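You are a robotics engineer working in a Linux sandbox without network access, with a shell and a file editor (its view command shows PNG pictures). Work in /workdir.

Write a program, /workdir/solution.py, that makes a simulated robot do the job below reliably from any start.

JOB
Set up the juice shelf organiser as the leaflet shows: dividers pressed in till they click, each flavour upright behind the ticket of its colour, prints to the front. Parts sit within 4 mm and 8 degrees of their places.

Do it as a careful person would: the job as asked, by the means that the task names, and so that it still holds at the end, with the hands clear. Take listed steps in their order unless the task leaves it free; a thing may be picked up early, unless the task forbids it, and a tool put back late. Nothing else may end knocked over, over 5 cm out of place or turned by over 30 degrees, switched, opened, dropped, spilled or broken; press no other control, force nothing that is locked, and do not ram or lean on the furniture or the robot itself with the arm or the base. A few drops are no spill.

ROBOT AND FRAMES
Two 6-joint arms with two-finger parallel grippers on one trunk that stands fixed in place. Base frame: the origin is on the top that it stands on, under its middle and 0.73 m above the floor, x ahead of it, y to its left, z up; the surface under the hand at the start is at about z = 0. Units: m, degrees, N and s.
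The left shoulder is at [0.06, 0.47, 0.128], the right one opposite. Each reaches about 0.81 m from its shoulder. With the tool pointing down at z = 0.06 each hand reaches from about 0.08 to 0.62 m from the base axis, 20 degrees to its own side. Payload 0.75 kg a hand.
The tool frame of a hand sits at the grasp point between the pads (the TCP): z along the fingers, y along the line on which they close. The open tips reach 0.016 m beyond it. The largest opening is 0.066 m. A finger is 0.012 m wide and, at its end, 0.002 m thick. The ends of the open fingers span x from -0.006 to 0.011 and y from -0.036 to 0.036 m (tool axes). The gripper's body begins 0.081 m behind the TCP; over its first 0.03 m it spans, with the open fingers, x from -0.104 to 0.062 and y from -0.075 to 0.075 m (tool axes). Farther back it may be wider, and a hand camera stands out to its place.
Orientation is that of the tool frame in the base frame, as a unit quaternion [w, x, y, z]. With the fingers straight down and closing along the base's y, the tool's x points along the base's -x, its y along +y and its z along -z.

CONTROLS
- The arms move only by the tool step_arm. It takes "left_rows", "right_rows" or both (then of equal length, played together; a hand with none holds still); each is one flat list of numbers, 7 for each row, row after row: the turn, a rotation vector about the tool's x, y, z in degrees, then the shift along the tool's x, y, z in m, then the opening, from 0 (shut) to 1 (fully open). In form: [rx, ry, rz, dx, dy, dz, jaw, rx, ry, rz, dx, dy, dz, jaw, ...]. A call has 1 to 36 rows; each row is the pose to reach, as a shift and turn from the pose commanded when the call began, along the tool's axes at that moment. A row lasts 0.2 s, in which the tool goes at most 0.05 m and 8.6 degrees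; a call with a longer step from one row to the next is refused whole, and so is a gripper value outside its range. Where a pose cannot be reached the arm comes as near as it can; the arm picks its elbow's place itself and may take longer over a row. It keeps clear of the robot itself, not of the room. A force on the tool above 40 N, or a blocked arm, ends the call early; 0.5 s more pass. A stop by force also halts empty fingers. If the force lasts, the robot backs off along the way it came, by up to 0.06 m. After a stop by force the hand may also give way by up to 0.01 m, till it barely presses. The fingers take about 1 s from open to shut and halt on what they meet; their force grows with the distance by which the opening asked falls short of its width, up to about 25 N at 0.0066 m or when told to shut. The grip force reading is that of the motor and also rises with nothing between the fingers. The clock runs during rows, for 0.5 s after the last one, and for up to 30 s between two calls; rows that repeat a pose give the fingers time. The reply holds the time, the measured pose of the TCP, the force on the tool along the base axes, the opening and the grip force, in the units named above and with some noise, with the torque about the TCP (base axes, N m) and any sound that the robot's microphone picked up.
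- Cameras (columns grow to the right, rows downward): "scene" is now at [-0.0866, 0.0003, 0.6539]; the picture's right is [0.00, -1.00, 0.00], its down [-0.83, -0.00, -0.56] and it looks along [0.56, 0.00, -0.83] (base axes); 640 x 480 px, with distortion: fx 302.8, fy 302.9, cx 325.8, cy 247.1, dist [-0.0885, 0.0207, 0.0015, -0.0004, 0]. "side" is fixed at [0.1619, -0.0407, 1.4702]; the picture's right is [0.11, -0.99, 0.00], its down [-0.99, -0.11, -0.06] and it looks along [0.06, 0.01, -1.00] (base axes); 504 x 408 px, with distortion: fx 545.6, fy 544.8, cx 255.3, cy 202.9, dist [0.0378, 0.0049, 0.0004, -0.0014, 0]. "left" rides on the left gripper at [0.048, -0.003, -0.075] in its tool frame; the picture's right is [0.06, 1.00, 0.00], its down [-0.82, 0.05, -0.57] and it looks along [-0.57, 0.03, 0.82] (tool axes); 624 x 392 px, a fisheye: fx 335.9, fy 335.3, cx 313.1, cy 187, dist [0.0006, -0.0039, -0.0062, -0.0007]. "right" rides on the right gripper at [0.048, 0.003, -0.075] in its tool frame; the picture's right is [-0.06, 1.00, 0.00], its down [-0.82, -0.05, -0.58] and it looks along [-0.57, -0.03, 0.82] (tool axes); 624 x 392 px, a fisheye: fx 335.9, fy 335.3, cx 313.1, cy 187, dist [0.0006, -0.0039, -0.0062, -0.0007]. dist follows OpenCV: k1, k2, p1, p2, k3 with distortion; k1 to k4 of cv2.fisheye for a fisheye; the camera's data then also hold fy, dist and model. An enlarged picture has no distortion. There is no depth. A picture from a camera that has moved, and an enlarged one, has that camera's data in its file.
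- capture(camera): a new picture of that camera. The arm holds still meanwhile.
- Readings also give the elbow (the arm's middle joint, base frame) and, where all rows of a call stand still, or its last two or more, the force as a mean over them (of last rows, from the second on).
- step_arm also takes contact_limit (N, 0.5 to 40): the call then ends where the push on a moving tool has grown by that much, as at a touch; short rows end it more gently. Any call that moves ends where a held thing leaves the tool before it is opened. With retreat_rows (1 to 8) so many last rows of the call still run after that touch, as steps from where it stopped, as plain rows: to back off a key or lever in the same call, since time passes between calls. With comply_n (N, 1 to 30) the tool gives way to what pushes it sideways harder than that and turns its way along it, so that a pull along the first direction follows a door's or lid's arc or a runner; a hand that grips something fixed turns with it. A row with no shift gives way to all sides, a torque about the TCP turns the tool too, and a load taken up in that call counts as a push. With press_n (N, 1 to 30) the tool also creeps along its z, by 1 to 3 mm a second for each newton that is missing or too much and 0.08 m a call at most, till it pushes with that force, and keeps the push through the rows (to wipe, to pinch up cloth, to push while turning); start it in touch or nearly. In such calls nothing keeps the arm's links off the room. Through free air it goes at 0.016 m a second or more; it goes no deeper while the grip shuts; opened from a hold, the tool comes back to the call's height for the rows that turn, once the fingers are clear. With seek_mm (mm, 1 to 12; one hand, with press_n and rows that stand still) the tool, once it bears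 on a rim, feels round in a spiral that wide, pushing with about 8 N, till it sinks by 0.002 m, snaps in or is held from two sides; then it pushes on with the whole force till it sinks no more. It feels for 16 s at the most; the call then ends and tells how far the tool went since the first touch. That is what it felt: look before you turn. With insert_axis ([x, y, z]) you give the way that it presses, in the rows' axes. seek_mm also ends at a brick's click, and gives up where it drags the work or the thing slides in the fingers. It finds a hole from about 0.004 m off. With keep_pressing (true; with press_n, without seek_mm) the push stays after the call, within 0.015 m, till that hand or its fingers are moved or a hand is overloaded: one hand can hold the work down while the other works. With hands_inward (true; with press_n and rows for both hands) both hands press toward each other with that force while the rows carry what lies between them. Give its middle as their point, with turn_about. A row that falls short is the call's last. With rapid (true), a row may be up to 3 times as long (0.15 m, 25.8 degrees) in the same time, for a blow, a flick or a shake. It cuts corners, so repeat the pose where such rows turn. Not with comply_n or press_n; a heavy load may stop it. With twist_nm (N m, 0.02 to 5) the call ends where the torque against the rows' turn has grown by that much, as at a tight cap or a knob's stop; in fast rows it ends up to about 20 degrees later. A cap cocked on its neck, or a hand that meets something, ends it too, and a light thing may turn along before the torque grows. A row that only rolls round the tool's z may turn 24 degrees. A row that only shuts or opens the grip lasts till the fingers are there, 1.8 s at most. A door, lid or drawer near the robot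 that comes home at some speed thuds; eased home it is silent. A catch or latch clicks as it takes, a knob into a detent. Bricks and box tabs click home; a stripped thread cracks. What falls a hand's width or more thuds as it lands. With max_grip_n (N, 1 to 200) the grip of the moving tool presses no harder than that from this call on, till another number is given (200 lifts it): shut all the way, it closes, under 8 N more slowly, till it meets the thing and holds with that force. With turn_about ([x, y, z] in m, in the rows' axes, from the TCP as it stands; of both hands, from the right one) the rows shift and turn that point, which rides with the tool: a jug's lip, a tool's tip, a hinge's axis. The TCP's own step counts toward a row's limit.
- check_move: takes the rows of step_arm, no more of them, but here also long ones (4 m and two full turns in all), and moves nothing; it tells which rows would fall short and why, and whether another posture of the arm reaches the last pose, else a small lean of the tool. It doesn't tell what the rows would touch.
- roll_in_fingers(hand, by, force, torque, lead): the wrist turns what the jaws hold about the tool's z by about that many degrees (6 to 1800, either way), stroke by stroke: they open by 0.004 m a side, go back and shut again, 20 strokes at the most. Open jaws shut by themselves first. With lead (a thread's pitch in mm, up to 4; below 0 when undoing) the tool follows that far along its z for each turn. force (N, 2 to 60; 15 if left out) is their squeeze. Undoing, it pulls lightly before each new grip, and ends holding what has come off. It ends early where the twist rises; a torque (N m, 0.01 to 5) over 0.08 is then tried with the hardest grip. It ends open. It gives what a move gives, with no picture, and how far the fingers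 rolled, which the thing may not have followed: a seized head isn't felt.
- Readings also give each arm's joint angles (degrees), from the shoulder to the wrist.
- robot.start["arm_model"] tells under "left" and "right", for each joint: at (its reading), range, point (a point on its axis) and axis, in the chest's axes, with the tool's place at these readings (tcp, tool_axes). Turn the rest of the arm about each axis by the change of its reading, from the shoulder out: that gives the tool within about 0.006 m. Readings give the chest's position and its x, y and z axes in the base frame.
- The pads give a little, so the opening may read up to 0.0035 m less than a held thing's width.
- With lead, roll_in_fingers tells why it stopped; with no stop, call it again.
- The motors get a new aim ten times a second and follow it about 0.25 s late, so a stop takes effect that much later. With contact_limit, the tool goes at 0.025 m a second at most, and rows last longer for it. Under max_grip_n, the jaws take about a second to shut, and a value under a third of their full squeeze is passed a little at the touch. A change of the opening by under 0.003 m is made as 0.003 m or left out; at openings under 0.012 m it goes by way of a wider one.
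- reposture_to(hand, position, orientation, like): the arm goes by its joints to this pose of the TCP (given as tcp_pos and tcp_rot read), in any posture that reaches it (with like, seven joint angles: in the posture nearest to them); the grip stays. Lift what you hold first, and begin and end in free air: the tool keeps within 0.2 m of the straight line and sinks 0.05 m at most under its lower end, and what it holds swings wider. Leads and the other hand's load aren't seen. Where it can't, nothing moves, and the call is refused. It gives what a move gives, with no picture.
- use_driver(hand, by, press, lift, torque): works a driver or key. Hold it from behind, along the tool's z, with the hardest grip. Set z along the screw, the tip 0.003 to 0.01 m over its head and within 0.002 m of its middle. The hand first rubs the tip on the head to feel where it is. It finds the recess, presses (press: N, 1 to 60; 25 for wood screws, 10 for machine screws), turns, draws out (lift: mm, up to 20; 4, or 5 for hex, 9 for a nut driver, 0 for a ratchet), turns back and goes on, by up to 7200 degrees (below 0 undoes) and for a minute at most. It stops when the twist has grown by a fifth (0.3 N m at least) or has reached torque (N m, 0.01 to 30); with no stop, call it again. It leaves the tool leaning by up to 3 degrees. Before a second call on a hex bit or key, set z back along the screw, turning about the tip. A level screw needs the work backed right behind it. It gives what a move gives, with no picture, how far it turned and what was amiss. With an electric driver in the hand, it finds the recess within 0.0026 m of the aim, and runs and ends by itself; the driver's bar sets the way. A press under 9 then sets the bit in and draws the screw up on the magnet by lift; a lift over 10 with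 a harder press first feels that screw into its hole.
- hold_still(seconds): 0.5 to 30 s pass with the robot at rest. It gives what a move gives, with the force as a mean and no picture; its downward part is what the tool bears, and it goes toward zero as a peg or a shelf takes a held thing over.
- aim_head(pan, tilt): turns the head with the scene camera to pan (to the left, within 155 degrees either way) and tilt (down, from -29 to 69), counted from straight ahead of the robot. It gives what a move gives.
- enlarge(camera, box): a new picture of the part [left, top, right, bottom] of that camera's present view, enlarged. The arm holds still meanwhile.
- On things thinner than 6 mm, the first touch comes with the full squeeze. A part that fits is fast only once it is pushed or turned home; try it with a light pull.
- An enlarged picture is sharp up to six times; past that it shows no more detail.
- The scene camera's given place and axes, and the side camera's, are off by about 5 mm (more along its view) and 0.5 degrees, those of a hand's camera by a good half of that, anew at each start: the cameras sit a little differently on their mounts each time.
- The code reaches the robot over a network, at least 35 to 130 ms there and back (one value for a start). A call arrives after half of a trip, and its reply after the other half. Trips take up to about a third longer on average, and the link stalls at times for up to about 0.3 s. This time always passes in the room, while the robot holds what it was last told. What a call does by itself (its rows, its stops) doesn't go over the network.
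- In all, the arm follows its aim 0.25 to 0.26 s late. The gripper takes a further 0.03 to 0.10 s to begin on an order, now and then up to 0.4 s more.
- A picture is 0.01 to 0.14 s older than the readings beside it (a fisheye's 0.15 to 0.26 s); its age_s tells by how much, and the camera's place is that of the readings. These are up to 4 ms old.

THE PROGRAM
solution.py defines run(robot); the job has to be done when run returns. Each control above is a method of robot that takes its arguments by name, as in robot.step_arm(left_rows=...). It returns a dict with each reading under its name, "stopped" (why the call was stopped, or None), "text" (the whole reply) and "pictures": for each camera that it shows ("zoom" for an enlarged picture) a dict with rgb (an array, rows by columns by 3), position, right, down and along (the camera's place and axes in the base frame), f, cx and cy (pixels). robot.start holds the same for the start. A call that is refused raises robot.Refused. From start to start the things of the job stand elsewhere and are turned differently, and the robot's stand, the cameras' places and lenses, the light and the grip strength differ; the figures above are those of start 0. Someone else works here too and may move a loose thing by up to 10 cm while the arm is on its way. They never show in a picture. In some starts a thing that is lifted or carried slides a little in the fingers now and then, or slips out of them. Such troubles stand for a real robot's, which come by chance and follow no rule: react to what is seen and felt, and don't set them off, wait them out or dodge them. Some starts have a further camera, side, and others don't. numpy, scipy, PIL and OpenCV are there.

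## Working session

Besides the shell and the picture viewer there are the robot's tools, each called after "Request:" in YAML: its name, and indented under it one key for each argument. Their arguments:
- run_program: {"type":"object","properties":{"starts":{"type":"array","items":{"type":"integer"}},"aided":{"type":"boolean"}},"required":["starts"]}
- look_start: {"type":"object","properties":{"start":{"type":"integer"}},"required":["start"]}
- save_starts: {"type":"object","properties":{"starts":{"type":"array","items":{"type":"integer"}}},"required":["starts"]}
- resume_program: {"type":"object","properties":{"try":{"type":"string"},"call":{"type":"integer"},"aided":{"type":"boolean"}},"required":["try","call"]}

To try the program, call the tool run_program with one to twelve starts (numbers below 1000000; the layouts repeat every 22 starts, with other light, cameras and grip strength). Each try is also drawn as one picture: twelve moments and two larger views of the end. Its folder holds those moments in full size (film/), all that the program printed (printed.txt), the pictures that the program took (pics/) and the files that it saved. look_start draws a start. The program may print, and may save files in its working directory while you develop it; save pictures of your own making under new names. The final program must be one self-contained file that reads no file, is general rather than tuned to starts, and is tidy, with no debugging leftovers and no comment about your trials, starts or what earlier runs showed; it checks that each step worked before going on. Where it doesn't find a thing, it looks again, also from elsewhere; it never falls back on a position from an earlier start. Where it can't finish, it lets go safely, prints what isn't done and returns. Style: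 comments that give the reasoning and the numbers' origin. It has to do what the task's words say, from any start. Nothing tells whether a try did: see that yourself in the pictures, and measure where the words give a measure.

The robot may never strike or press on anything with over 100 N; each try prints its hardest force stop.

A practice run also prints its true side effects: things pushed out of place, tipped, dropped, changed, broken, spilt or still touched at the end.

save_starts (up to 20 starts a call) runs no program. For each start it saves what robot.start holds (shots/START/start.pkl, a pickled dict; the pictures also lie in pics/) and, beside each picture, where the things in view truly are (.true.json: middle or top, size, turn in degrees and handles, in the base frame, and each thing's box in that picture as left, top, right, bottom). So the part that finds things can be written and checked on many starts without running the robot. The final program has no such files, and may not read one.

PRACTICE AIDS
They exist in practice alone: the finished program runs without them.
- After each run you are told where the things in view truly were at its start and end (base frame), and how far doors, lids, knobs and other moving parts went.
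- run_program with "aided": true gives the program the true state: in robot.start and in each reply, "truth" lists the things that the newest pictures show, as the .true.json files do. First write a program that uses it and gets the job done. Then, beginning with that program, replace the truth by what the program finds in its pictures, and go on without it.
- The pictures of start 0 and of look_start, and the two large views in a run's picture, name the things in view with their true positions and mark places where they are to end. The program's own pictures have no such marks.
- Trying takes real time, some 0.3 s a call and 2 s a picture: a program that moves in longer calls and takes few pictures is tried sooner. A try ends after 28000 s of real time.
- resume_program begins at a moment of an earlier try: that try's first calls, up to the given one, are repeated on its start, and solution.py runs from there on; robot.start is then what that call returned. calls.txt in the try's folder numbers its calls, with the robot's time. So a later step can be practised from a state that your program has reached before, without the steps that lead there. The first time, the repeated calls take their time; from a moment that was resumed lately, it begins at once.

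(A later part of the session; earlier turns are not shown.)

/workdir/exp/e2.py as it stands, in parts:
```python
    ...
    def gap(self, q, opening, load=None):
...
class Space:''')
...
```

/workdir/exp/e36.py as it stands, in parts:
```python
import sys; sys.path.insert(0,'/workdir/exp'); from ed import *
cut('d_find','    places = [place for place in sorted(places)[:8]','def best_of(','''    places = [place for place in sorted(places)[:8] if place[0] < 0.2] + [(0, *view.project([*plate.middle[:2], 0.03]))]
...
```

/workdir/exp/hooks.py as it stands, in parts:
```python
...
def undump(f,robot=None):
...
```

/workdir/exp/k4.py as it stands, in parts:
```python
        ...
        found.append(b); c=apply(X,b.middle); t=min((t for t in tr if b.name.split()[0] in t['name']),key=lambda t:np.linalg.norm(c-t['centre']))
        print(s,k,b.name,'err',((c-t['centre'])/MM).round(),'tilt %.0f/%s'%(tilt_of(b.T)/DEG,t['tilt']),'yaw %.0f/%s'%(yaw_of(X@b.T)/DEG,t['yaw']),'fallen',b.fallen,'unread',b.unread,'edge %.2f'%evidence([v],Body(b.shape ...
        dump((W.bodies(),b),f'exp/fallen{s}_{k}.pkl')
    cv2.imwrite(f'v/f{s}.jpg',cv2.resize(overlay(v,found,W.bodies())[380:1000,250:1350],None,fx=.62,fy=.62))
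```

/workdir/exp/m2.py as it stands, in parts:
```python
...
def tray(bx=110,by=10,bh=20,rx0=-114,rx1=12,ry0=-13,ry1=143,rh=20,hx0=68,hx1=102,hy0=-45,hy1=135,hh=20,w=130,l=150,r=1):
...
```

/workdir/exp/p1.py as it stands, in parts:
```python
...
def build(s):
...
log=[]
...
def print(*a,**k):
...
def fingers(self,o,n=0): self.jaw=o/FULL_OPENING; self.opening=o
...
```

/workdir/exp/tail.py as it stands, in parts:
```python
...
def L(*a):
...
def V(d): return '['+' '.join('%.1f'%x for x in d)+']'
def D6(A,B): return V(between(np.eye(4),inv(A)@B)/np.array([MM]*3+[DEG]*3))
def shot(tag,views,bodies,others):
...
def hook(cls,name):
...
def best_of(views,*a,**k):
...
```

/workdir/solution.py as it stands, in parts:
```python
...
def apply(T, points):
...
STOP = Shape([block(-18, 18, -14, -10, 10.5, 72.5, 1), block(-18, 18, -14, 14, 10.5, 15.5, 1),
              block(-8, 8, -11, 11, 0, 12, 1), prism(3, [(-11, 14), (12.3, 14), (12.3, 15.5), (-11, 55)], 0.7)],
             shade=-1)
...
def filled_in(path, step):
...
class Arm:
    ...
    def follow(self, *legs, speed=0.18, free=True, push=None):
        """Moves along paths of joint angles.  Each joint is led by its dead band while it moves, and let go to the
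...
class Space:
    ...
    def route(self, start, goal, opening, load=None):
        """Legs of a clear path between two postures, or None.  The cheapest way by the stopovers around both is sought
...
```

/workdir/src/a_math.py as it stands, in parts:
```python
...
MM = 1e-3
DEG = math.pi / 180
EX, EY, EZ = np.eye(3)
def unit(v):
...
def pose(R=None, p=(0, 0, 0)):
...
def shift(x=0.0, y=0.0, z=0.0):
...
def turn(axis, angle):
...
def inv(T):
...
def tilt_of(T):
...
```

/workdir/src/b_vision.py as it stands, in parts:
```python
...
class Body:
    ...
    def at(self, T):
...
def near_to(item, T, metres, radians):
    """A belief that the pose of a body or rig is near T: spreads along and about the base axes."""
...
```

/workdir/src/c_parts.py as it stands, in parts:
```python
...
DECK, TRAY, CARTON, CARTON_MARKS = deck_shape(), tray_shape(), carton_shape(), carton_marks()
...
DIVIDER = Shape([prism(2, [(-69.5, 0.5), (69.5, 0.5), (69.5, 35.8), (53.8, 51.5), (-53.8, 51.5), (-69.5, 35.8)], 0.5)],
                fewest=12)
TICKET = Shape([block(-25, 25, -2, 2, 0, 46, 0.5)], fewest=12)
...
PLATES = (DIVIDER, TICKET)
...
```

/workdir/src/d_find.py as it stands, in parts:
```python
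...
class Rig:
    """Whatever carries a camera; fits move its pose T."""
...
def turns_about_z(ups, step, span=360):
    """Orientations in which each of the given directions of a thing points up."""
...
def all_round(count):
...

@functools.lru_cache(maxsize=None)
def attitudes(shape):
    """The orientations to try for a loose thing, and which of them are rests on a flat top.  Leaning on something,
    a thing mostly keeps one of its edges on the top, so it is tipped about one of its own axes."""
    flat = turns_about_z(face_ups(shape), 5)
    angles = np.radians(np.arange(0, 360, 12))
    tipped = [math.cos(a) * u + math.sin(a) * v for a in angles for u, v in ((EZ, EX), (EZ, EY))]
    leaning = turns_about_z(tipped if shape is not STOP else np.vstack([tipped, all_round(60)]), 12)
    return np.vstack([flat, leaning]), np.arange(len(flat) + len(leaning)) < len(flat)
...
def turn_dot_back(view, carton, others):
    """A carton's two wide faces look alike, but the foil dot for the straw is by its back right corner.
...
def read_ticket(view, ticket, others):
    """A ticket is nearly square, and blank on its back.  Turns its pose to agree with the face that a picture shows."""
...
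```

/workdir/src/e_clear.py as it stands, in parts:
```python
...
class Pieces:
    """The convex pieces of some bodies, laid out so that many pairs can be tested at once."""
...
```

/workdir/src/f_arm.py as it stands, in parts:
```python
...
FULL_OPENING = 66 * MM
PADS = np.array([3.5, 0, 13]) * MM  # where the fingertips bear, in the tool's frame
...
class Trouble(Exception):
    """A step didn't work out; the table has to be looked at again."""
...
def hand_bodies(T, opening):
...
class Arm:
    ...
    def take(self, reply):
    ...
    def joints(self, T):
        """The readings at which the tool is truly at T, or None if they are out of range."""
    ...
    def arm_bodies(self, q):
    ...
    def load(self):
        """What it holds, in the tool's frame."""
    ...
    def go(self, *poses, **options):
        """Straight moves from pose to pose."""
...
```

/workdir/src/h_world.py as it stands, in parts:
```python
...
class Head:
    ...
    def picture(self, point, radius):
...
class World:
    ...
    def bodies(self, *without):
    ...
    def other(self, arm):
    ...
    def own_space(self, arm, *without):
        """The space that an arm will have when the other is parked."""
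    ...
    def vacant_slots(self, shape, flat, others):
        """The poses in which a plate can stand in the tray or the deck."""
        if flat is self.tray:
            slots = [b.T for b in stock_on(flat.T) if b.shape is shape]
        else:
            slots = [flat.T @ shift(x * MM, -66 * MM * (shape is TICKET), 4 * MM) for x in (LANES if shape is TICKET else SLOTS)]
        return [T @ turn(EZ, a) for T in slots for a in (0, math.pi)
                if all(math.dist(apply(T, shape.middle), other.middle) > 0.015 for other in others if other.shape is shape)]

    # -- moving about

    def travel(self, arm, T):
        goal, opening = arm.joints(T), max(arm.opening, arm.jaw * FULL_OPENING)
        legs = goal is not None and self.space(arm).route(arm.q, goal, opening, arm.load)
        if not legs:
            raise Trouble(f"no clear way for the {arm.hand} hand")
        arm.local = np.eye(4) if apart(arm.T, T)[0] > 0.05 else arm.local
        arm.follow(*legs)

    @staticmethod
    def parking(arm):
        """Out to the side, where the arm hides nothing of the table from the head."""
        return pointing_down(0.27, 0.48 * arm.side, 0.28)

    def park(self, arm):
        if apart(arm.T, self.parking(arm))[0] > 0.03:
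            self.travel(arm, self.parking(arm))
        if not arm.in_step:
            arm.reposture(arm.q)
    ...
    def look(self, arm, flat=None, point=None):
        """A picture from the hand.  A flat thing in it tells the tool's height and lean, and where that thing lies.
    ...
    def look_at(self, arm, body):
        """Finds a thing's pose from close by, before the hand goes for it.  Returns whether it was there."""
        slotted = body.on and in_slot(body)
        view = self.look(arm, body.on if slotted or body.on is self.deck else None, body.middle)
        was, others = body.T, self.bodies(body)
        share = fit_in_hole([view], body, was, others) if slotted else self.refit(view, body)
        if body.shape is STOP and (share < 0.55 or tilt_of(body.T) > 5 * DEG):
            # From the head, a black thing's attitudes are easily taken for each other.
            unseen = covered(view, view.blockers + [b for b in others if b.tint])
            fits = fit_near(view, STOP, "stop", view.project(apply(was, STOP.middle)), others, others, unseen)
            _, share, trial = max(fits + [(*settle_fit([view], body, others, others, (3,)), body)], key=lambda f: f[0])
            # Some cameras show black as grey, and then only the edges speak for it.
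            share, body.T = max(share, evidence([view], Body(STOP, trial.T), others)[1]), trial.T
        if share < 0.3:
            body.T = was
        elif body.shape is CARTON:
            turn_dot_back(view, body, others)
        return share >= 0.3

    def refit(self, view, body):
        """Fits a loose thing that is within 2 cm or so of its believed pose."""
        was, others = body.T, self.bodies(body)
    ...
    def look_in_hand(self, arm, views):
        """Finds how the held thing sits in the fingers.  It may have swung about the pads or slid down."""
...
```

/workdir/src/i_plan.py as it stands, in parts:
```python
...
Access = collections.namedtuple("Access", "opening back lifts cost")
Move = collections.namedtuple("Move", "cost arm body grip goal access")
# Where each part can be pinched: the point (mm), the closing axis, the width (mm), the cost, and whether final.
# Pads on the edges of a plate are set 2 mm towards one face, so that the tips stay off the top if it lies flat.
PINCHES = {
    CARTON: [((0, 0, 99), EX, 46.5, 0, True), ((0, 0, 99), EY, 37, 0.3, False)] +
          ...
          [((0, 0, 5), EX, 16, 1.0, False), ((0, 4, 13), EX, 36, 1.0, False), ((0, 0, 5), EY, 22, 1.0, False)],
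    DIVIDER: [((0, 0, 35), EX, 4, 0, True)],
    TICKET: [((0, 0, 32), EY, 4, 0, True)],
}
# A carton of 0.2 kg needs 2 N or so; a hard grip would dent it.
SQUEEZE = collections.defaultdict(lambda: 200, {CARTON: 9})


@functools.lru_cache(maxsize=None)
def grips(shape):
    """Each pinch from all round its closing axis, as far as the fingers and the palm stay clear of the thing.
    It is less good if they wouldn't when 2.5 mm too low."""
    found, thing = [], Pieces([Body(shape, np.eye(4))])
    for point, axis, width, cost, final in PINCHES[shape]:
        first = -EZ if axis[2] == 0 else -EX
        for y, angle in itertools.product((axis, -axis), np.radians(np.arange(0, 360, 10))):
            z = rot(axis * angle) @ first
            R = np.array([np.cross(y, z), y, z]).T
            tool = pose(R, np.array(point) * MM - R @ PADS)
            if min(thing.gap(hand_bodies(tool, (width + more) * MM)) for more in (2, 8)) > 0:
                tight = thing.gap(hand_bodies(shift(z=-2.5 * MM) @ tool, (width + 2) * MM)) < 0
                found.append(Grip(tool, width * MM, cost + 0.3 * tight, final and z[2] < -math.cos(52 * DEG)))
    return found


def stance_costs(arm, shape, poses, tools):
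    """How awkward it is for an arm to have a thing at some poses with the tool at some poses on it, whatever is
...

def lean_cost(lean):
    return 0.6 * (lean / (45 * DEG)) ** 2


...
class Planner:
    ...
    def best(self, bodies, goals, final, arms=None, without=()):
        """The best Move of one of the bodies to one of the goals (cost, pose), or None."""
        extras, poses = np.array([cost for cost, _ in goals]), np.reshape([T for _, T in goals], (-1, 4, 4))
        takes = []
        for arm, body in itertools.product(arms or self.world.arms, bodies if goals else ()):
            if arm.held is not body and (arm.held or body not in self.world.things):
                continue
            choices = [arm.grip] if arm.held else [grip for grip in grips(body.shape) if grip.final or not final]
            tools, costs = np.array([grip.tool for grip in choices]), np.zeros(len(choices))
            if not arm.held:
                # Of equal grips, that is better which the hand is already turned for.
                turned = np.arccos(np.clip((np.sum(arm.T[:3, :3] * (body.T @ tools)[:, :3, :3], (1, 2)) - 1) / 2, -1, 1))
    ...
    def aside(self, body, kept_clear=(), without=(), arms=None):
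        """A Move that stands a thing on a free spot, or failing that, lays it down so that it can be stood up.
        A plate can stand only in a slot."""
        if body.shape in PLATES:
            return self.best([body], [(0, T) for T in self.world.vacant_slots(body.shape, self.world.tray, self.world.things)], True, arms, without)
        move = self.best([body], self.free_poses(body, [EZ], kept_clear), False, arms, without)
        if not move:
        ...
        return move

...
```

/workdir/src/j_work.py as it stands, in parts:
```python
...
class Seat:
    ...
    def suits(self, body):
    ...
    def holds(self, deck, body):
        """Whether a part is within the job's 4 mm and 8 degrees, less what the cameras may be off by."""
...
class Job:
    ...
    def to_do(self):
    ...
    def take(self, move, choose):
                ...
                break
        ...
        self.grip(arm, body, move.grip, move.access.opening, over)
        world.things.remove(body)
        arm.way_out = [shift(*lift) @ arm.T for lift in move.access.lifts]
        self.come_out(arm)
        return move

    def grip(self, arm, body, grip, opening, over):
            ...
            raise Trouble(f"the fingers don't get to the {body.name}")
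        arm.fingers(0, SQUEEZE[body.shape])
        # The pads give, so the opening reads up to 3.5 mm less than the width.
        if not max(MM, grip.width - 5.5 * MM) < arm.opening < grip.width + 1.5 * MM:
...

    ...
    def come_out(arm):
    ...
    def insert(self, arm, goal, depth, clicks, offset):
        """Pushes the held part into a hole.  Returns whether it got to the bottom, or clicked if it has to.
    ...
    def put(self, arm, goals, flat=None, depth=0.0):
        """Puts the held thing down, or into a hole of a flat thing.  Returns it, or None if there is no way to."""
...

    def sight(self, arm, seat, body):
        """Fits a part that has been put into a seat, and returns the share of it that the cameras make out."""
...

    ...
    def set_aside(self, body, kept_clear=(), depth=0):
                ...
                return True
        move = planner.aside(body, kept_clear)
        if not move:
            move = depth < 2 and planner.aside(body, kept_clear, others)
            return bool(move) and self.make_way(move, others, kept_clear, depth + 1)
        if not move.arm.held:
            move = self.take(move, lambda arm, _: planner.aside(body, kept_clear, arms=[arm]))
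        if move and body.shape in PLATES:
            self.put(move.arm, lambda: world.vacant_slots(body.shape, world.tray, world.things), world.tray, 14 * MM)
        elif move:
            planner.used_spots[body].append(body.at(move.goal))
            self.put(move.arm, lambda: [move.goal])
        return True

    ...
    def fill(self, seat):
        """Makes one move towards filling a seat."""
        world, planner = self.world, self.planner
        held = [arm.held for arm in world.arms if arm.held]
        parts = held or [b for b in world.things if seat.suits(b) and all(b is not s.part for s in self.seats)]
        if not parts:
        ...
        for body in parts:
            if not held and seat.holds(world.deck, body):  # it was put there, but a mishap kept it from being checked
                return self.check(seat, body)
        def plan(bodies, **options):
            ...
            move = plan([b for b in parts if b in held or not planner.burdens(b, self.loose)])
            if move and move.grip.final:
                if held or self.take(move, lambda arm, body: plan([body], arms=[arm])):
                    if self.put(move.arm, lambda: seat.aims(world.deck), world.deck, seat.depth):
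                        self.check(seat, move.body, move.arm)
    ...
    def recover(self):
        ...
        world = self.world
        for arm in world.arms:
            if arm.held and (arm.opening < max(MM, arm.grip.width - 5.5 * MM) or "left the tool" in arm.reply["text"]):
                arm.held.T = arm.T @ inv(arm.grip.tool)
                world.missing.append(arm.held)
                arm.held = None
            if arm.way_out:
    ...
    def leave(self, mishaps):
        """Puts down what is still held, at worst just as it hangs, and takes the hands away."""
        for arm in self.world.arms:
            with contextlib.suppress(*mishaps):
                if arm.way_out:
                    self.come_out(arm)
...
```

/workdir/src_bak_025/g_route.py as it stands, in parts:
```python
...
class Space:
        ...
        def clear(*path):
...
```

```bash
cd /workdir && rm -rf src_bak_031 && cp -r src src_bak_031 && cat > exp/e37.py <<'EOF'
import sys; sys.path.insert(0,'/workdir/exp'); from ed import *
sub('i_plan','''# Pads on the edges of a plate are set 2 mm towards one face, so that the tips stay off the top if it lies flat.
''','''# All but the first of a plate's are for when it has fallen; a ticket's two widths, 46 and 50, may then be mixed up.
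''')
sub('i_plan','''    DIVIDER: [((0, 0, 35), EX, 4, 0, True)],
    TICKET: [((0, 0, 32), EY, 4, 0, True)],
''','''    DIVIDER: [((0, 0, 35), EX, 4, 0, True)] +
             [((0, y, 26), axis, width, 0.5, False) for y in (-44, 44) for axis, width in ((EX, 4), (EZ, 52))],
    TICKET: [((0, 0, 32), EY, 4, 0, True)] + [((x, 0, z), EY, 4, 0.3, False) for x, z in ((0, 14), (-12, 23), (12, 23))] +
            [((0, 0, 23), axis, 48.5, 0.5, False) for axis in (EX, EZ)],
''')
sub('i_plan','''SQUEEZE = collections.defaultdict(lambda: 200, {CARTON: 9})

''','''SQUEEZE = collections.defaultdict(lambda: 200, {CARTON: 9})
# A plate's edges are aimed at with the very tips, which keeps these 2 mm off the top if it lies flat.
SHORT_OF_EDGES = 3 * MM


def by_edges(shape, width):
    return shape in PLATES and width > 10 * MM


def from_above(tool):
    """Whether a tool on an upright thing leans little enough to set that into the deck."""
    return tool[2, 2] < -math.cos(52 * DEG)

''')
sub('i_plan','''            tool = pose(R, np.array(point) * MM - R @ PADS)
''','''            tool = pose(R, np.array(point) * MM - R @ PADS - z * SHORT_OF_EDGES * by_edges(shape, width * MM))
''')
sub('i_plan','final and z[2] < -math.cos(52 * DEG)))','final and from_above(tool)))')
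sub('i_plan','''            if arm.held is not body and (arm.held or body not in self.world.things):
                continue
            choices = [arm.grip] if arm.held else [grip for grip in grips(body.shape) if grip.final or not final]
''','''            choices = [grip for grip in ([arm.grip] if arm.held else grips(body.shape)) if grip.final or not final]
            if not choices or arm.held is not body and (arm.held or body not in self.world.things):
                continue
''')
sub('i_plan','''        A plate can stand only in a slot."""
        if body.shape in PLATES:
            return self.best([body], [(0, T) for T in self.world.vacant_slots(body.shape, self.world.tray, self.world.things)], True, arms, without)
''','''        A plate can stand only in a slot; one that has fallen is just lifted, in any grip that can be had."""
        if body.fallen:
            return self.best([body], [(0, shift(z=0.06) @ body.T)], False, arms, without)
        if body.shape in PLATES:
            return self.best([body], [(0, T) for T in self.world.tray_slots(body.shape)], True, arms, without)
''')
sub('i_plan','''    @staticmethod
    def swept(move):''','''    def in_the_air(self, arm, poses, costs):
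        """Of some poses with costs, the best few to which an arm can bring what it holds, and its joints for each."""
        costs, space = costs + stance_costs(arm, arm.held.shape, poses, arm.grip.tool), self.world.own_space(arm)
        for k in np.argsort(costs)[:8]:
            q = arm.joints(poses[k] @ arm.grip.tool) if costs[k] < math.inf else None
            if q is not None and space.gap(q, arm.opening, arm.load) > 0.02:
                yield costs[k], poses[k], q

    def handover(self, giver, goals):
        """A Move in which the other hand takes a held plate by its faces, at best so that it can go on to one of the
        goals (cost, pose), or None.  The Move's goal is where the hands meet."""
        world, body, taker, moves = self.world, giver.held, self.world.other(giver), []
        poses, extras, ends = airy_poses(body.shape), *(np.array(column) for column in zip(*goals))
        way = Access(22 * MM, 0.075, [], 0)
        hand = Pieces([b for back in (0, 0.02, 0.05) for b in hand_bodies(giver.grip.tool @ shift(z=-back), giver.opening + 0.012)])
        for grip in (grip for grip in grips(body.shape) if not by_edges(body.shape, grip.width)):
            gaps = [hand.gap(hand_bodies(grip.tool @ shift(z=-back), way.opening)) for back in (0, 0.03, way.back)]
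            if min(gaps) < 3 * MM or gaps[-1] < 12 * MM:
                continue
            onward = (extras + stance_costs(taker, body.shape, ends, grip.tool)).min() if grip.final else math.inf
            cost = min(3, onward) + grip.cost + self.failures[body, id(grip)] + max(0, 1 - min(gaps) / (12 * MM))
            moves.append((cost + stance_costs(taker, body.shape, poses, grip.tool), grip))
        held = stance_costs(giver, body.shape, poses, giver.grip.tool)
        for costs, grip in sorted(moves, key=lambda move: (move[0] + held).min())[:20]:
            for cost, T, q in self.in_the_air(giver, poses, costs):
                space = Space(taker, world.bodies() + world.fixed + giver.arm_bodies(q))
                path = [taker.joints(T @ grip.tool @ shift(z=-back)) for back in (-0.01, way.back + 0.01)]
                if all(there is not None and space.gap(there, way.opening) > 0.015 for there in path):
                    return Move(cost, taker, body, grip, T, way)
        return None

    @staticmethod
    def swept(move):''')
sub('i_plan','''def lean_cost(lean):''','''@functools.lru_cache(maxsize=None)
def airy_poses(shape):
    """Poses in all attitudes midway between the arms, in the head's view and well over the cartons."""
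    return np.array([pose(R, place - R @ shape.middle) for R in turns_about_z(all_round(50), 20)
                     for place in np.array([(0.24, 0, 0.23), (0.32, 0, 0.23)])])


def lean_cost(lean):''')
sub('h_world','''    # -- moving about
''','''    def tray_slots(self, shape):
        return self.vacant_slots(shape, self.tray, self.things)

    # -- moving about
''')
sub('h_world','''            turn_dot_back(view, body, others)
        return share >= 0.3
''','''            turn_dot_back(view, body, others)
        elif body.unread:
            read_ticket(view, body, others)
        return share >= 0.3
''')
sub('j_work','''        world.things.remove(body)
        arm.way_out''','''        world.things.remove(body)
        body.fallen = False
        arm.way_out''')
sub('j_work','''        arm.fingers(0, SQUEEZE[body.shape])
''','''        if by_edges(body.shape, grip.width):  # on till the tips bear lightly on what it lies on
            arm.go(tool @ shift(z=SHORT_OF_EDGES + MM), speed=0.02, free=False, push=2)
        arm.fingers(0, SQUEEZE[body.shape])
''')
sub('j_work','''    def sight(self, arm, seat, body):''','''    def hand_over(self, giver):
        """Passes a plate to the other hand, for a better grip.  Returns whether there was a way to."""
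        world, body = self.world, giver.held
        aims = next((seat.aims(world.deck) for seat in self.to_do() if seat.suits(body)), [])
        goals = [(0, T) for T in aims] + [(1, T) for T in world.tray_slots(body.shape)]
        world.park(world.other(giver))
        world.look_in_hand(giver, [world.look(giver)])
        move = self.planner.handover(giver, goals)
        if not move:
            return False
        taker, way = move.arm, move.access
        world.travel(giver, move.goal @ giver.grip.tool)
        body.T, taker.jaw = giver.T @ giver.load.T, way.opening / FULL_OPENING
        over = body.T @ move.grip.tool @ shift(z=-way.back)
        world.travel(taker, over)
        self.planner.failures[body, id(move.grip)] += 0.7
        self.grip(taker, body, move.grip, way.opening, over)
        giver.held, giver.way_out, taker.way_out = None, [giver.T @ shift(z=-0.06)], []
        giver.fingers(giver.opening + 0.012)
        self.come_out(giver)
        world.park(giver)
        taker.fingers(0, SQUEEZE[body.shape])
        if taker.opening < MM:
            raise Trouble(f"the {body.name} has slipped between the hands")
        return True

    def show(self, arm):
        """Holds a ticket's front up to the head, whose picture tells which way round it is in the fingers."""
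        world, poses = self.world, airy_poses(TICKET)
        away = (poses[:, :3, 1] * unit(world.head.rig.T[:3, 3] - poses[:, :3, 3])).sum(1)
        _, T, _ = next(self.planner.in_the_air(arm, poses, 4 * away), (None,) * 3)
        if T is None:
            raise Trouble(f"no way to read the {arm.held.name}")
        world.park(world.other(arm))
        world.travel(arm, T @ arm.grip.tool)
        seen = arm.held.at(arm.T @ arm.load.T)
        view = world.head.picture(seen.middle, 0.06)
        view.blockers, seen.unread = hand_bodies(arm.T, arm.opening), True
        best_of([view], seen, [seen.T], [], lambda b: [near_to(b, b.T, 3 * MM, 3 * DEG)])
        tool = seen.T @ arm.grip.tool
        read_ticket(view, seen, [])
        tool = inv(seen.T) @ tool
        arm.held.unread, arm.grip = seen.unread, arm.grip._replace(tool=tool, final=from_above(tool))

    def sight(self, arm, seat, body):''')
sub('j_work','''        move = planner.aside(body, kept_clear)
        if not move:
            move = depth''','''        move = planner.aside(body, kept_clear)
        if not move and body.shape in PLATES and body not in world.things:
            return self.hand_over(next(arm for arm in world.arms if arm.held is body))
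        if not move:
            move = depth''')
sub('j_work','''        if move and body.shape in PLATES:
            self.put(move.arm, lambda: world.vacant_slots(body.shape, world.tray, world.things), world.tray, 14 * MM)
        elif move:
            planner.used_spots[body].append(body.at(move.goal))
            self.put(move.arm, lambda: [move.goal])
''','''        elif body.shape in PLATES:
            self.put(move.arm, lambda: world.tray_slots(body.shape), world.tray, 14 * MM)
        if move and body.shape not in PLATES:
            planner.used_spots[body].append(body.at(move.goal))
            self.put(move.arm, lambda: [move.goal])
''')
sub('j_work','''        held = [arm.held for arm in world.arms if arm.held]
        parts = held or''','''        for arm in world.arms:
            if arm.held and arm.held.unread and not by_edges(TICKET, arm.grip.width):
                return self.show(arm)
        held = [arm.held for arm in world.arms if arm.held]
        parts = held or''')
sub('j_work','''            if not held and seat.holds(world.deck, body):''','''            if not held and not body.unread and seat.holds(world.deck, body):''')
sub('j_work','''            if move and move.grip.final:
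                if held or self.take(move, lambda arm, body: plan([body], arms=[arm])):
''','''            if move:
                if (held or self.take(move, lambda arm, body: plan([body], arms=[arm]))) and not move.body.unread:
''')
sub('j_work','''        for arm in self.world.arms:
            with contextlib.suppress(*mishaps):
                if arm.way_out:''','''        for arm in self.world.arms * 2:  # a plate may change hands
            with contextlib.suppress(*mishaps):
                if arm.way_out:''')
EOF
python3 exp/e37.py; cat exp/p1.py | head -60; sed -n '80,140p' exp/tail.py
```

```text
# offline: kinematic dry run of the whole job
from dev import *
F=pickle.load(open('exp/flat.pkl','rb')); LO=pickle.load(open('exp/loose.pkl','rb'))
def build(s):
    W=World.__new__(World); W.arms=parked()
    W.fixed=[Body(POST_FOOT,np.eye(4),margin=5*MM),Body(POST, shift(x=6 * MM) @ turn(EY, -12 * DEG), margin=8 * MM)]
    W.deck,W.tray,W.board,W.leaflet=(Body(sh,T,n) for sh,T,n in zip((DECK,TRAY,BOARD,LEAFLET),F[s][1:],('deck','tray','board','leaflet')))
    W.leaflet.margin=3*MM; W.fixed.append(Body(WALL,level_part(W.leaflet.T),margin=.01)); W.things=[]; [a.sightings.append(0) for a in W.arms]; W.ghosts=[]; W.mirages=[]; W.missing=[]; W.lanes=FLAVOURS
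    for b in stock_on(W.tray.T): W.add(b)
    for b,n in zip(W.things[4:],('guava','orange','litchi')): b.tint=n; b.name=n+' ticket'
    for t,T in LO[s]: W.add(Body(STOP if t=='stop' else CARTON,T if T[0,3]<.66 and (s,t,T[0,3]>.53)!=(12,'stop',True) else flat_pose(.15,.2,0,0),t,t))
    return W
log=[]
import builtins
def print(*a,**k):
    if a and str(a[0]).startswith('Looking'): log.append('<'+a[0][15:]+'>')
    else: builtins.print(*a,**k)
import dev; dev.print=print
def follow(self,*legs,**k): self.q=legs[-1][-1]
def fingers(self,o,n=0): self.jaw=o/FULL_OPENING; self.opening=o
Arm.follow=follow; Arm.fingers=fingers; Arm.reposture=lambda s,q:None
World.look=lambda *a,**k:None; World.look_at=lambda *a:True; World.head_view=lambda *a:[]; World.look_in_hand=lambda *a:1.0; World.survey=lambda s:[s.park(a) for a in s.arms]
def grip(self,arm,body,g,opening,over):
    arm.go(over,body.T@g.tool); arm.opening=g.width; arm.jaw=0; arm.held,arm.grip=body,g
    log.append(f"{arm.hand[0]}:{body.name[:4]}{180-tilt_of(arm.T)/DEG:.0f}")
def lower(self,arm,goal,*a):
    arm.go(goal@arm.grip.tool); log[-1]+=f">{180-tilt_of(arm.T)/DEG:.0f}"+('' if self.world.deck and level_at(goal[:3,3],[self.world.deck]) else '*'); return goal if len(a)==1 else True
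def check(self,seat,body,arm=None): seat.part=body; body.placed=True
Job.grip=grip; Job.insert=Job.set_down=lower; Job.check=check
_sa=Job.set_aside
def set_aside(self,body,kept_clear=(),depth=0):
    log.append(f"[{sys._getframe(2 if sys._getframe(1).f_code.co_name=='<genexpr>' else 1).f_code.co_name[:4]}{sys._getframe(1).f_lineno} {body.name[:4]} {body.middle[0]:.2f},{body.middle[1]:.2f}]")
    if len(log)>42 or time.time()-t0>100: raise StopIteration
    return _sa(self,body,kept_clear,depth)
Job.set_aside=set_aside
ST=[]
_rt=Space.route; _tl=Space.toll; NT=[0]
def toll(*a): NT[0]+=1; return _tl(*a)
def route(self,a,b,o,l=None):
    t=time.time(); NT[0]=0; r=_rt(self,a,b,o,l); t=time.time()-t
    if r:
        P=filled_in([a]+[q for leg in r for q in leg],1*DEG); g=min(self.gap(q,o,l) for q in P)
        ST.append((t,NT[0],len(r),g/MM,min(self.gap(q,o,l) for q in (a,b))/MM))
    else: ST.append((t,NT[0],0,99,99))
    return r
Space.route=route; Space.toll=toll
for s in map(int,sys.argv[1:]):
    ST.clear(); log.clear(); t0=time.time(); W=build(s); J=Job(W)
    try: J.work((Trouble,))
    except (StopIteration,RuntimeError): pass
    A=np.array(ST); print('   routes %d time %.0f max %.1f tolls %.1f legs %.1f tight'%(len(A),A[:,0].sum(),A[:,0].max(),A[:,1].mean(),A[:,2].mean()),[(round(a[3]),round(a[4])) for a in ST if a[3]<9.5])
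    print(s,'left',len(J.to_do()),'%.0fs'%(time.time()-t0),'deck %.0f y %.0f tray %.2f'%(yaw_of(W.deck.T)/DEG,W.deck.T[1,3]/MM,W.tray.T[1,3]),' '.join(l for l in log if not(l[0] in 'lr' and l[-1]!='*' and 'deck' not in l and max(map(int,__import__('re').findall(r'\d+',l)))<25)),flush=True)
        d,a=seat.error(J.world.deck,b); L(' check',seat.name,seat.part is b,'%.1f mm %.1f deg'%(d/MM,a/DEG),V(apply(inv(J.world.deck.T),b.middle)/MM),true_in_deck(b))
_bo=best_of
def best_of(views,*a,**k):
    global VIEWS; VIEWS=views; return _bo(views,*a,**k)
@hook(Job,'sight')
def _(f,J,arm,seat,b):
    s=f(J,arm,seat,b); W=J.world; L(' sight %.2f'%s,len(VIEWS)); shot('check',VIEWS,[b,W.deck],W.bodies())
    if b.shape is CARTON or s<.35: dump((VIEWS,W.bodies(),b,true_in_deck(b)),f'dbg/{R.n:04d}_check.pkl')
    return s
def held_truth(W,arm):
    b=arm.held.at(arm.T@inv(arm.grip.tool)); return V(apply(inv(W.deck.T),b.middle)/MM)+' '+true_in_deck(b)
@hook(World,'survey')
def _(f,W):
    try: return f(W)
    finally:
        L('survey missing',[b.name for b in W.missing]); shot('survey',[W.table],W.bodies(),W.bodies()); dump((W.table,W.bodies()),f'dbg/{R.n:04d}_survey.pkl')
@hook(World,'first_survey')
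def _(f,W):
    f(W); L('first deck',V(W.deck.T[:2,3]/MM),'%.0f tray'%(yaw_of(W.deck.T)/DEG),V(W.tray.T[:2,3]/MM),'missing',[b.name for b in W.missing],W.lanes,[b.tint for b in W.things if b.shape is TICKET]); shot('survey',[W.table],W.bodies(),W.bodies())
@hook(World,'calibrate')
def _(f,W,arm):
    f(W,arm); L('calibrated',arm.hand,len(arm.sightings),V(arm.errors[:6]/DEG),'cam',D6(np.eye(4),arm.camera_error))
@hook(Job,'to_do')
def _(f,J):
    if sys._getframe(2).f_code.co_name=='work' and R.n!=getattr(R,'last',-1):
        R.last=R.n
        t,J.world.table=J.world.table,None; fl,J.planner.failures=J.planner.failures,collections.Counter()
        dump(J,f'snap/{R.n}.pkl'); J.world.table=t; J.planner.failures=fl; L('-- snap')
        if time.time()-T0>LIMIT or STOP_AT and f(J)[0].name==STOP_AT: raise SystemError('dev limit')
    return f(J)
_print=print
def print(*a):
    L('PRINT',*a); _print(*a); e=sys.exc_info()[1]
    if isinstance(e,ValueError): L(traceback.format_exc()[-700:])
_run=run
def run(robot):
    global R,T0
    T0=time.time(); os.makedirs('dbg',exist_ok=True); os.makedirs('snap',exist_ok=True); R=Proxy(robot,int(os.path.basename(RESUME)[:-4]) if RESUME else 0)
    try:
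        if RESUME:
            cv2.setNumThreads(1); J=undump(RESUME,R); J.work((Trouble,R.Refused,ValueError)); print('Not done:',[s.name for s in J.to_do()])
        else: _run(R)
    except Exception: L(traceback.format_exc()); _print(traceback.format_exc()[-500:])
    import resource; _print('calls',R.n,'robot %.0f s wall %.0f s mem %d MB'%(R.t,time.time()-T0,resource.getrusage(0).ru_maxrss/1024))
```

```bash
cd /workdir && cat > exp/p2.py <<'EOF'
# offline dry run of picking up fallen plates: ./py exp/p2.py
src=open('exp/p1.py').read(); exec(src[:src.index('for s in map(int')])
rng=np.random.default_rng(1)
class H:
    rig=Rig(shift(-.087,0,.654))
    def picture(s,*a): return H()
def rd(v,t,o):
    m=shift(*TICKET.middle); t.T=t.T@m@turn(EY,Q*math.pi/2)@inv(m); t.unread=False; log.append(f'read{Q}')
dev.read_ticket=rd; dev.best_of=lambda *a,**k:1
_ho=Planner.handover
def ho(s,*a):
    t=time.time(); m=_ho(s,*a); log.append('HO(%s %.0fs)'%(m and '%.1f'%m.cost,time.time()-t)); return m
Planner.handover=ho
for s in (2,17,16):
  for k in (1,3,7,8,9):
    B,b=undump(f'exp/fallen{s}_{k}.pkl',None)
    if not b.fallen: continue
    for Q in ((0,1,2,3) if b.unread and k==8 or (s,k)==(16,7) else (0,)):
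        B,b=undump(f'exp/fallen{s}_{k}.pkl',None)
        log.clear(); t0=time.time(); W=build(s); W.head=H(); W.deck,W.tray,W.board,W.leaflet=B[:4]
        W.things=[x for x in B[4:] if x is b or not x.fallen]
        J=Job(W)
        for seat in J.seats: seat.part=next((x for x in W.things if seat.suits(x) and seat.holds(W.deck,x)),None)
        seat=next(x for x in J.to_do() if x.suits(b))
        W.things=[x for x in W.things if x is b or not(seat.suits(x) and x.on is W.tray)]
        try:
            for _ in range(8):
                if not seat.part: J.fill(seat)
        except (Trouble,StopIteration,RuntimeError) as e: log.append(repr(e))
        print(s,k,bool(seat.part),'%.0fs'%(time.time()-t0),'tilt %.0f'%(tilt_of(undump(f'exp/fallen{s}_{k}.pkl',None)[1].T)/DEG),' '.join(l for l in log if l[0]!='['),flush=True)
EOF
./py exp/p2.py 2>&1 | tail -30 | cut -c1-200
```

```text
2 1 False 1s tilt 88 l:divi20 HO(1.2 0s) r:divi43 Trouble('the divider has slipped between the hands')
2 3 True 1s tilt 1 l:divi1>0
2 7 True 1s tilt 1 l:guav1 read0>0
2 8 True 1s tilt 90 r:litc50 read0>40
2 8 False 2s tilt 90 r:litc50 read1 HO(2.5 1s) l:litc56 Trouble('the litchi ticket has slipped between the hands')
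2 8 False 1s tilt 90 r:litc50 read2 HO(2.5 1s) l:litc57 Trouble('the litchi ticket has slipped between the hands')
2 8 False 2s tilt 90 r:litc50 read3 HO(4.3 1s) l:litc45 Trouble('the litchi ticket has slipped between the hands')
17 1 False 1s tilt 89 l:divi1 HO(1.3 0s) r:divi44 Trouble('the divider has slipped between the hands')
17 7 True 1s tilt 0 l:guav0 read0>0
17 8 False 1s tilt 72 l:litc2 HO(4.8 0s) r:litc54 Trouble('the litchi ticket has slipped between the hands')
17 9 False 1s tilt 94 l:oran5 HO(1.3 0s) r:oran35 Trouble('the orange ticket has slipped between the hands')
16 1 False 7s tilt 89 l:back0>0* l:back0>0* l:divi4 HO(1.3 0s) r:divi55 Trouble('the divider has slipped between the hands')
16 3 False 1s tilt 92 l:divi2 HO(1.2 0s) r:divi42 Trouble('the divider has slipped between the hands')
16 7 False 2s tilt 90 l:guav3 HO(4.2 0s) r:guav44 Trouble('the guava ticket has slipped between the hands')
16 7 False 2s tilt 90 l:guav3 HO(4.2 0s) r:guav44 Trouble('the guava ticket has slipped between the hands')
16 7 False 2s tilt 90 l:guav3 HO(4.2 0s) r:guav44 Trouble('the guava ticket has slipped between the hands')
16 7 False 2s tilt 90 l:guav3 HO(4.2 0s) r:guav44 Trouble('the guava ticket has slipped between the hands')
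16 9 False 1s tilt 92 l:oran2 HO(1.3 0s) r:oran35 Trouble('the orange ticket has slipped between the hands')
```

```bash
cd /workdir && sed -i 's/^def fingers(self,o,n=0): .*/def fingers(self,o,n=0): self.jaw=o\/FULL_OPENING; self.opening=self.opening if self.held and not o else o/' exp/p1.py && sed -i "s/log.append('HO(%s %.0fs)'%(m and '%.1f'%m.cost,time.time()-t))/log.append('HO(%s)'%(m and '%.1f %s'%(m.cost,(apply(m.grip.tool,PADS)\/MM).round().astype(int))))/" exp/p2.py && ./py exp/p2.py 2>&1 | tail -30 | cut -c1-200
```

```text
2 1 True 3s tilt 88 l:divi20 HO(1.2 [ 0  0 35]) r:divi43 HO(3.9 [  0 -44  26]) l:divi31 HO(1.2 [ 0  0 35]) r:divi30>40
2 3 True 1s tilt 1 l:divi1>0
2 7 True 1s tilt 1 l:guav1 read0>0
2 8 True 1s tilt 90 r:litc50 read0>40
2 8 True 2s tilt 90 r:litc50 read1 HO(2.5 [ 0  0 32]) l:litc56>40
2 8 True 2s tilt 90 r:litc50 read2 HO(2.5 [ 0  0 32]) l:litc57>30
2 8 True 4s tilt 90 r:litc50 read3 HO(4.3 [-12   0  23]) l:litc45 HO(3.9 [12  0 23]) r:litc37 HO(1.4 [ 0  0 32]) l:litc26>20
17 1 True 2s tilt 89 l:divi1 HO(1.3 [ 0  0 35]) r:divi44>10
17 7 True 1s tilt 0 l:guav0 read0>0
17 8 True 3s tilt 72 l:litc2 HO(4.8 [ 0  0 32]) r:litc54 HO(5.8 [12  0 23]) l:litc51 HO(1.5 [ 0  0 32]) r:litc35>20
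17 9 True 2s tilt 94 l:oran5 HO(1.3 [ 0  0 32]) r:oran35>0
16 1 True 7s tilt 89 l:back0>0* l:back0>0* l:divi4 HO(1.3 [ 0  0 35]) r:divi55>0
16 3 True 1s tilt 92 l:divi2 HO(1.2 [ 0  0 35]) r:divi42>10
16 7 True 4s tilt 90 l:guav3 HO(4.2 [ 0  0 32]) r:guav44 read0 HO(4.7 [ 0  0 14]) l:guav19 HO(2.9 [ 0  0 32]) r:guav56>50
16 7 True 4s tilt 90 l:guav3 HO(4.2 [ 0  0 32]) r:guav44 read1 HO(4.4 [12  0 23]) l:guav45 HO(1.5 [ 0  0 32]) r:guav45>10
16 7 True 3s tilt 90 l:guav3 HO(4.2 [ 0  0 32]) r:guav44 read2 HO(1.5 [ 0  0 32]) l:guav22>20
16 7 True 5s tilt 90 l:guav3 HO(4.2 [ 0  0 32]) r:guav44 read3 HO(4.5 [-12   0  23]) l:guav50 HO(2.8 [ 0  0 32]) r:guav52>10
16 9 True 2s tilt 92 l:oran2 HO(1.3 [ 0  0 32]) r:oran35>0
```

```bash
cd /workdir && cat > exp/drops.py <<'EOF'
# ---- dev only: let things fall on their way, to practise the recovery
DROPS={}
@hook(World,'travel')
def _(f,W,arm,T):
    b=arm.held
    if 'rng' not in DROPS and W.tray: DROPS['rng']=np.random.default_rng(int(abs(W.tray.T[0,3])*1e6)); DROPS['left']=dict(DROP_PLAN)
    key=b and (b.name if b.shape is TICKET else {DIVIDER:'divider',STOP:'stop',CARTON:'carton'}.get(b.shape))
    key='ticket' if b and b.shape is TICKET else key
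    if b and sys._getframe(2).f_code.co_name=='hover' and not getattr(b,'dropped',0) and DROPS['left'].get(key,0)>0:
        b.dropped=1; DROPS['left'][key]-=1
        legs=W.space(arm).route(arm.q,arm.joints(T),arm.opening,arm.load)
        P=filled_in([arm.q]+[q for leg in legs for q in leg],2*DEG); fr=DROPS['rng'].uniform(.05,1)
        arm.follow(list(P[1:max(2,int(fr*len(P)))]))
        arm.fingers(arm.opening+.012); arm.fingers(0); L('DROPPED',b.name,'%.2f'%fr,V(apply(arm.T@arm.load.T,b.shape.middle)/MM))
        raise Trouble('dev drop')
    return f(W,arm,T)
EOF
cat >> exp/tail.py <<'EOF'
@hook(Job,'hand_over')
def _(f,J,g):
    b=g.held; r=f(J,g); t=J.world.other(g); L('handover',b.name,r,t.held and (V(apply(t.grip.tool,PADS)/MM),t.grip.final,'%.1f'%(t.opening/MM))); return r
@hook(Job,'show')
def _(f,J,arm):
    g=arm.grip; f(J,arm); L('show',arm.held.name,'unread',arm.held.unread,D6(g.tool,arm.grip.tool),arm.grip.final); shot('show',VIEWS,[arm.held.at(arm.T@arm.load.T)],[])
EOF
sed -i "s/-e STOPPED/-e DROPPED -e handover -e show -e ' search' -e STOPPED/" ev
./mk 7000 "" "back guava carton"; echo "DROP_PLAN=dict(divider=2,ticket=3)" >> solution.py; cat exp/drops.py >> solution.py; sed -i "s/f(J)\[0\].name==STOP_AT/f(J)[0].shape is CARTON/" solution.py; ./py -c "compile(open('solution.py').read(),'s','exec')"
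```

```text
(no output)
```

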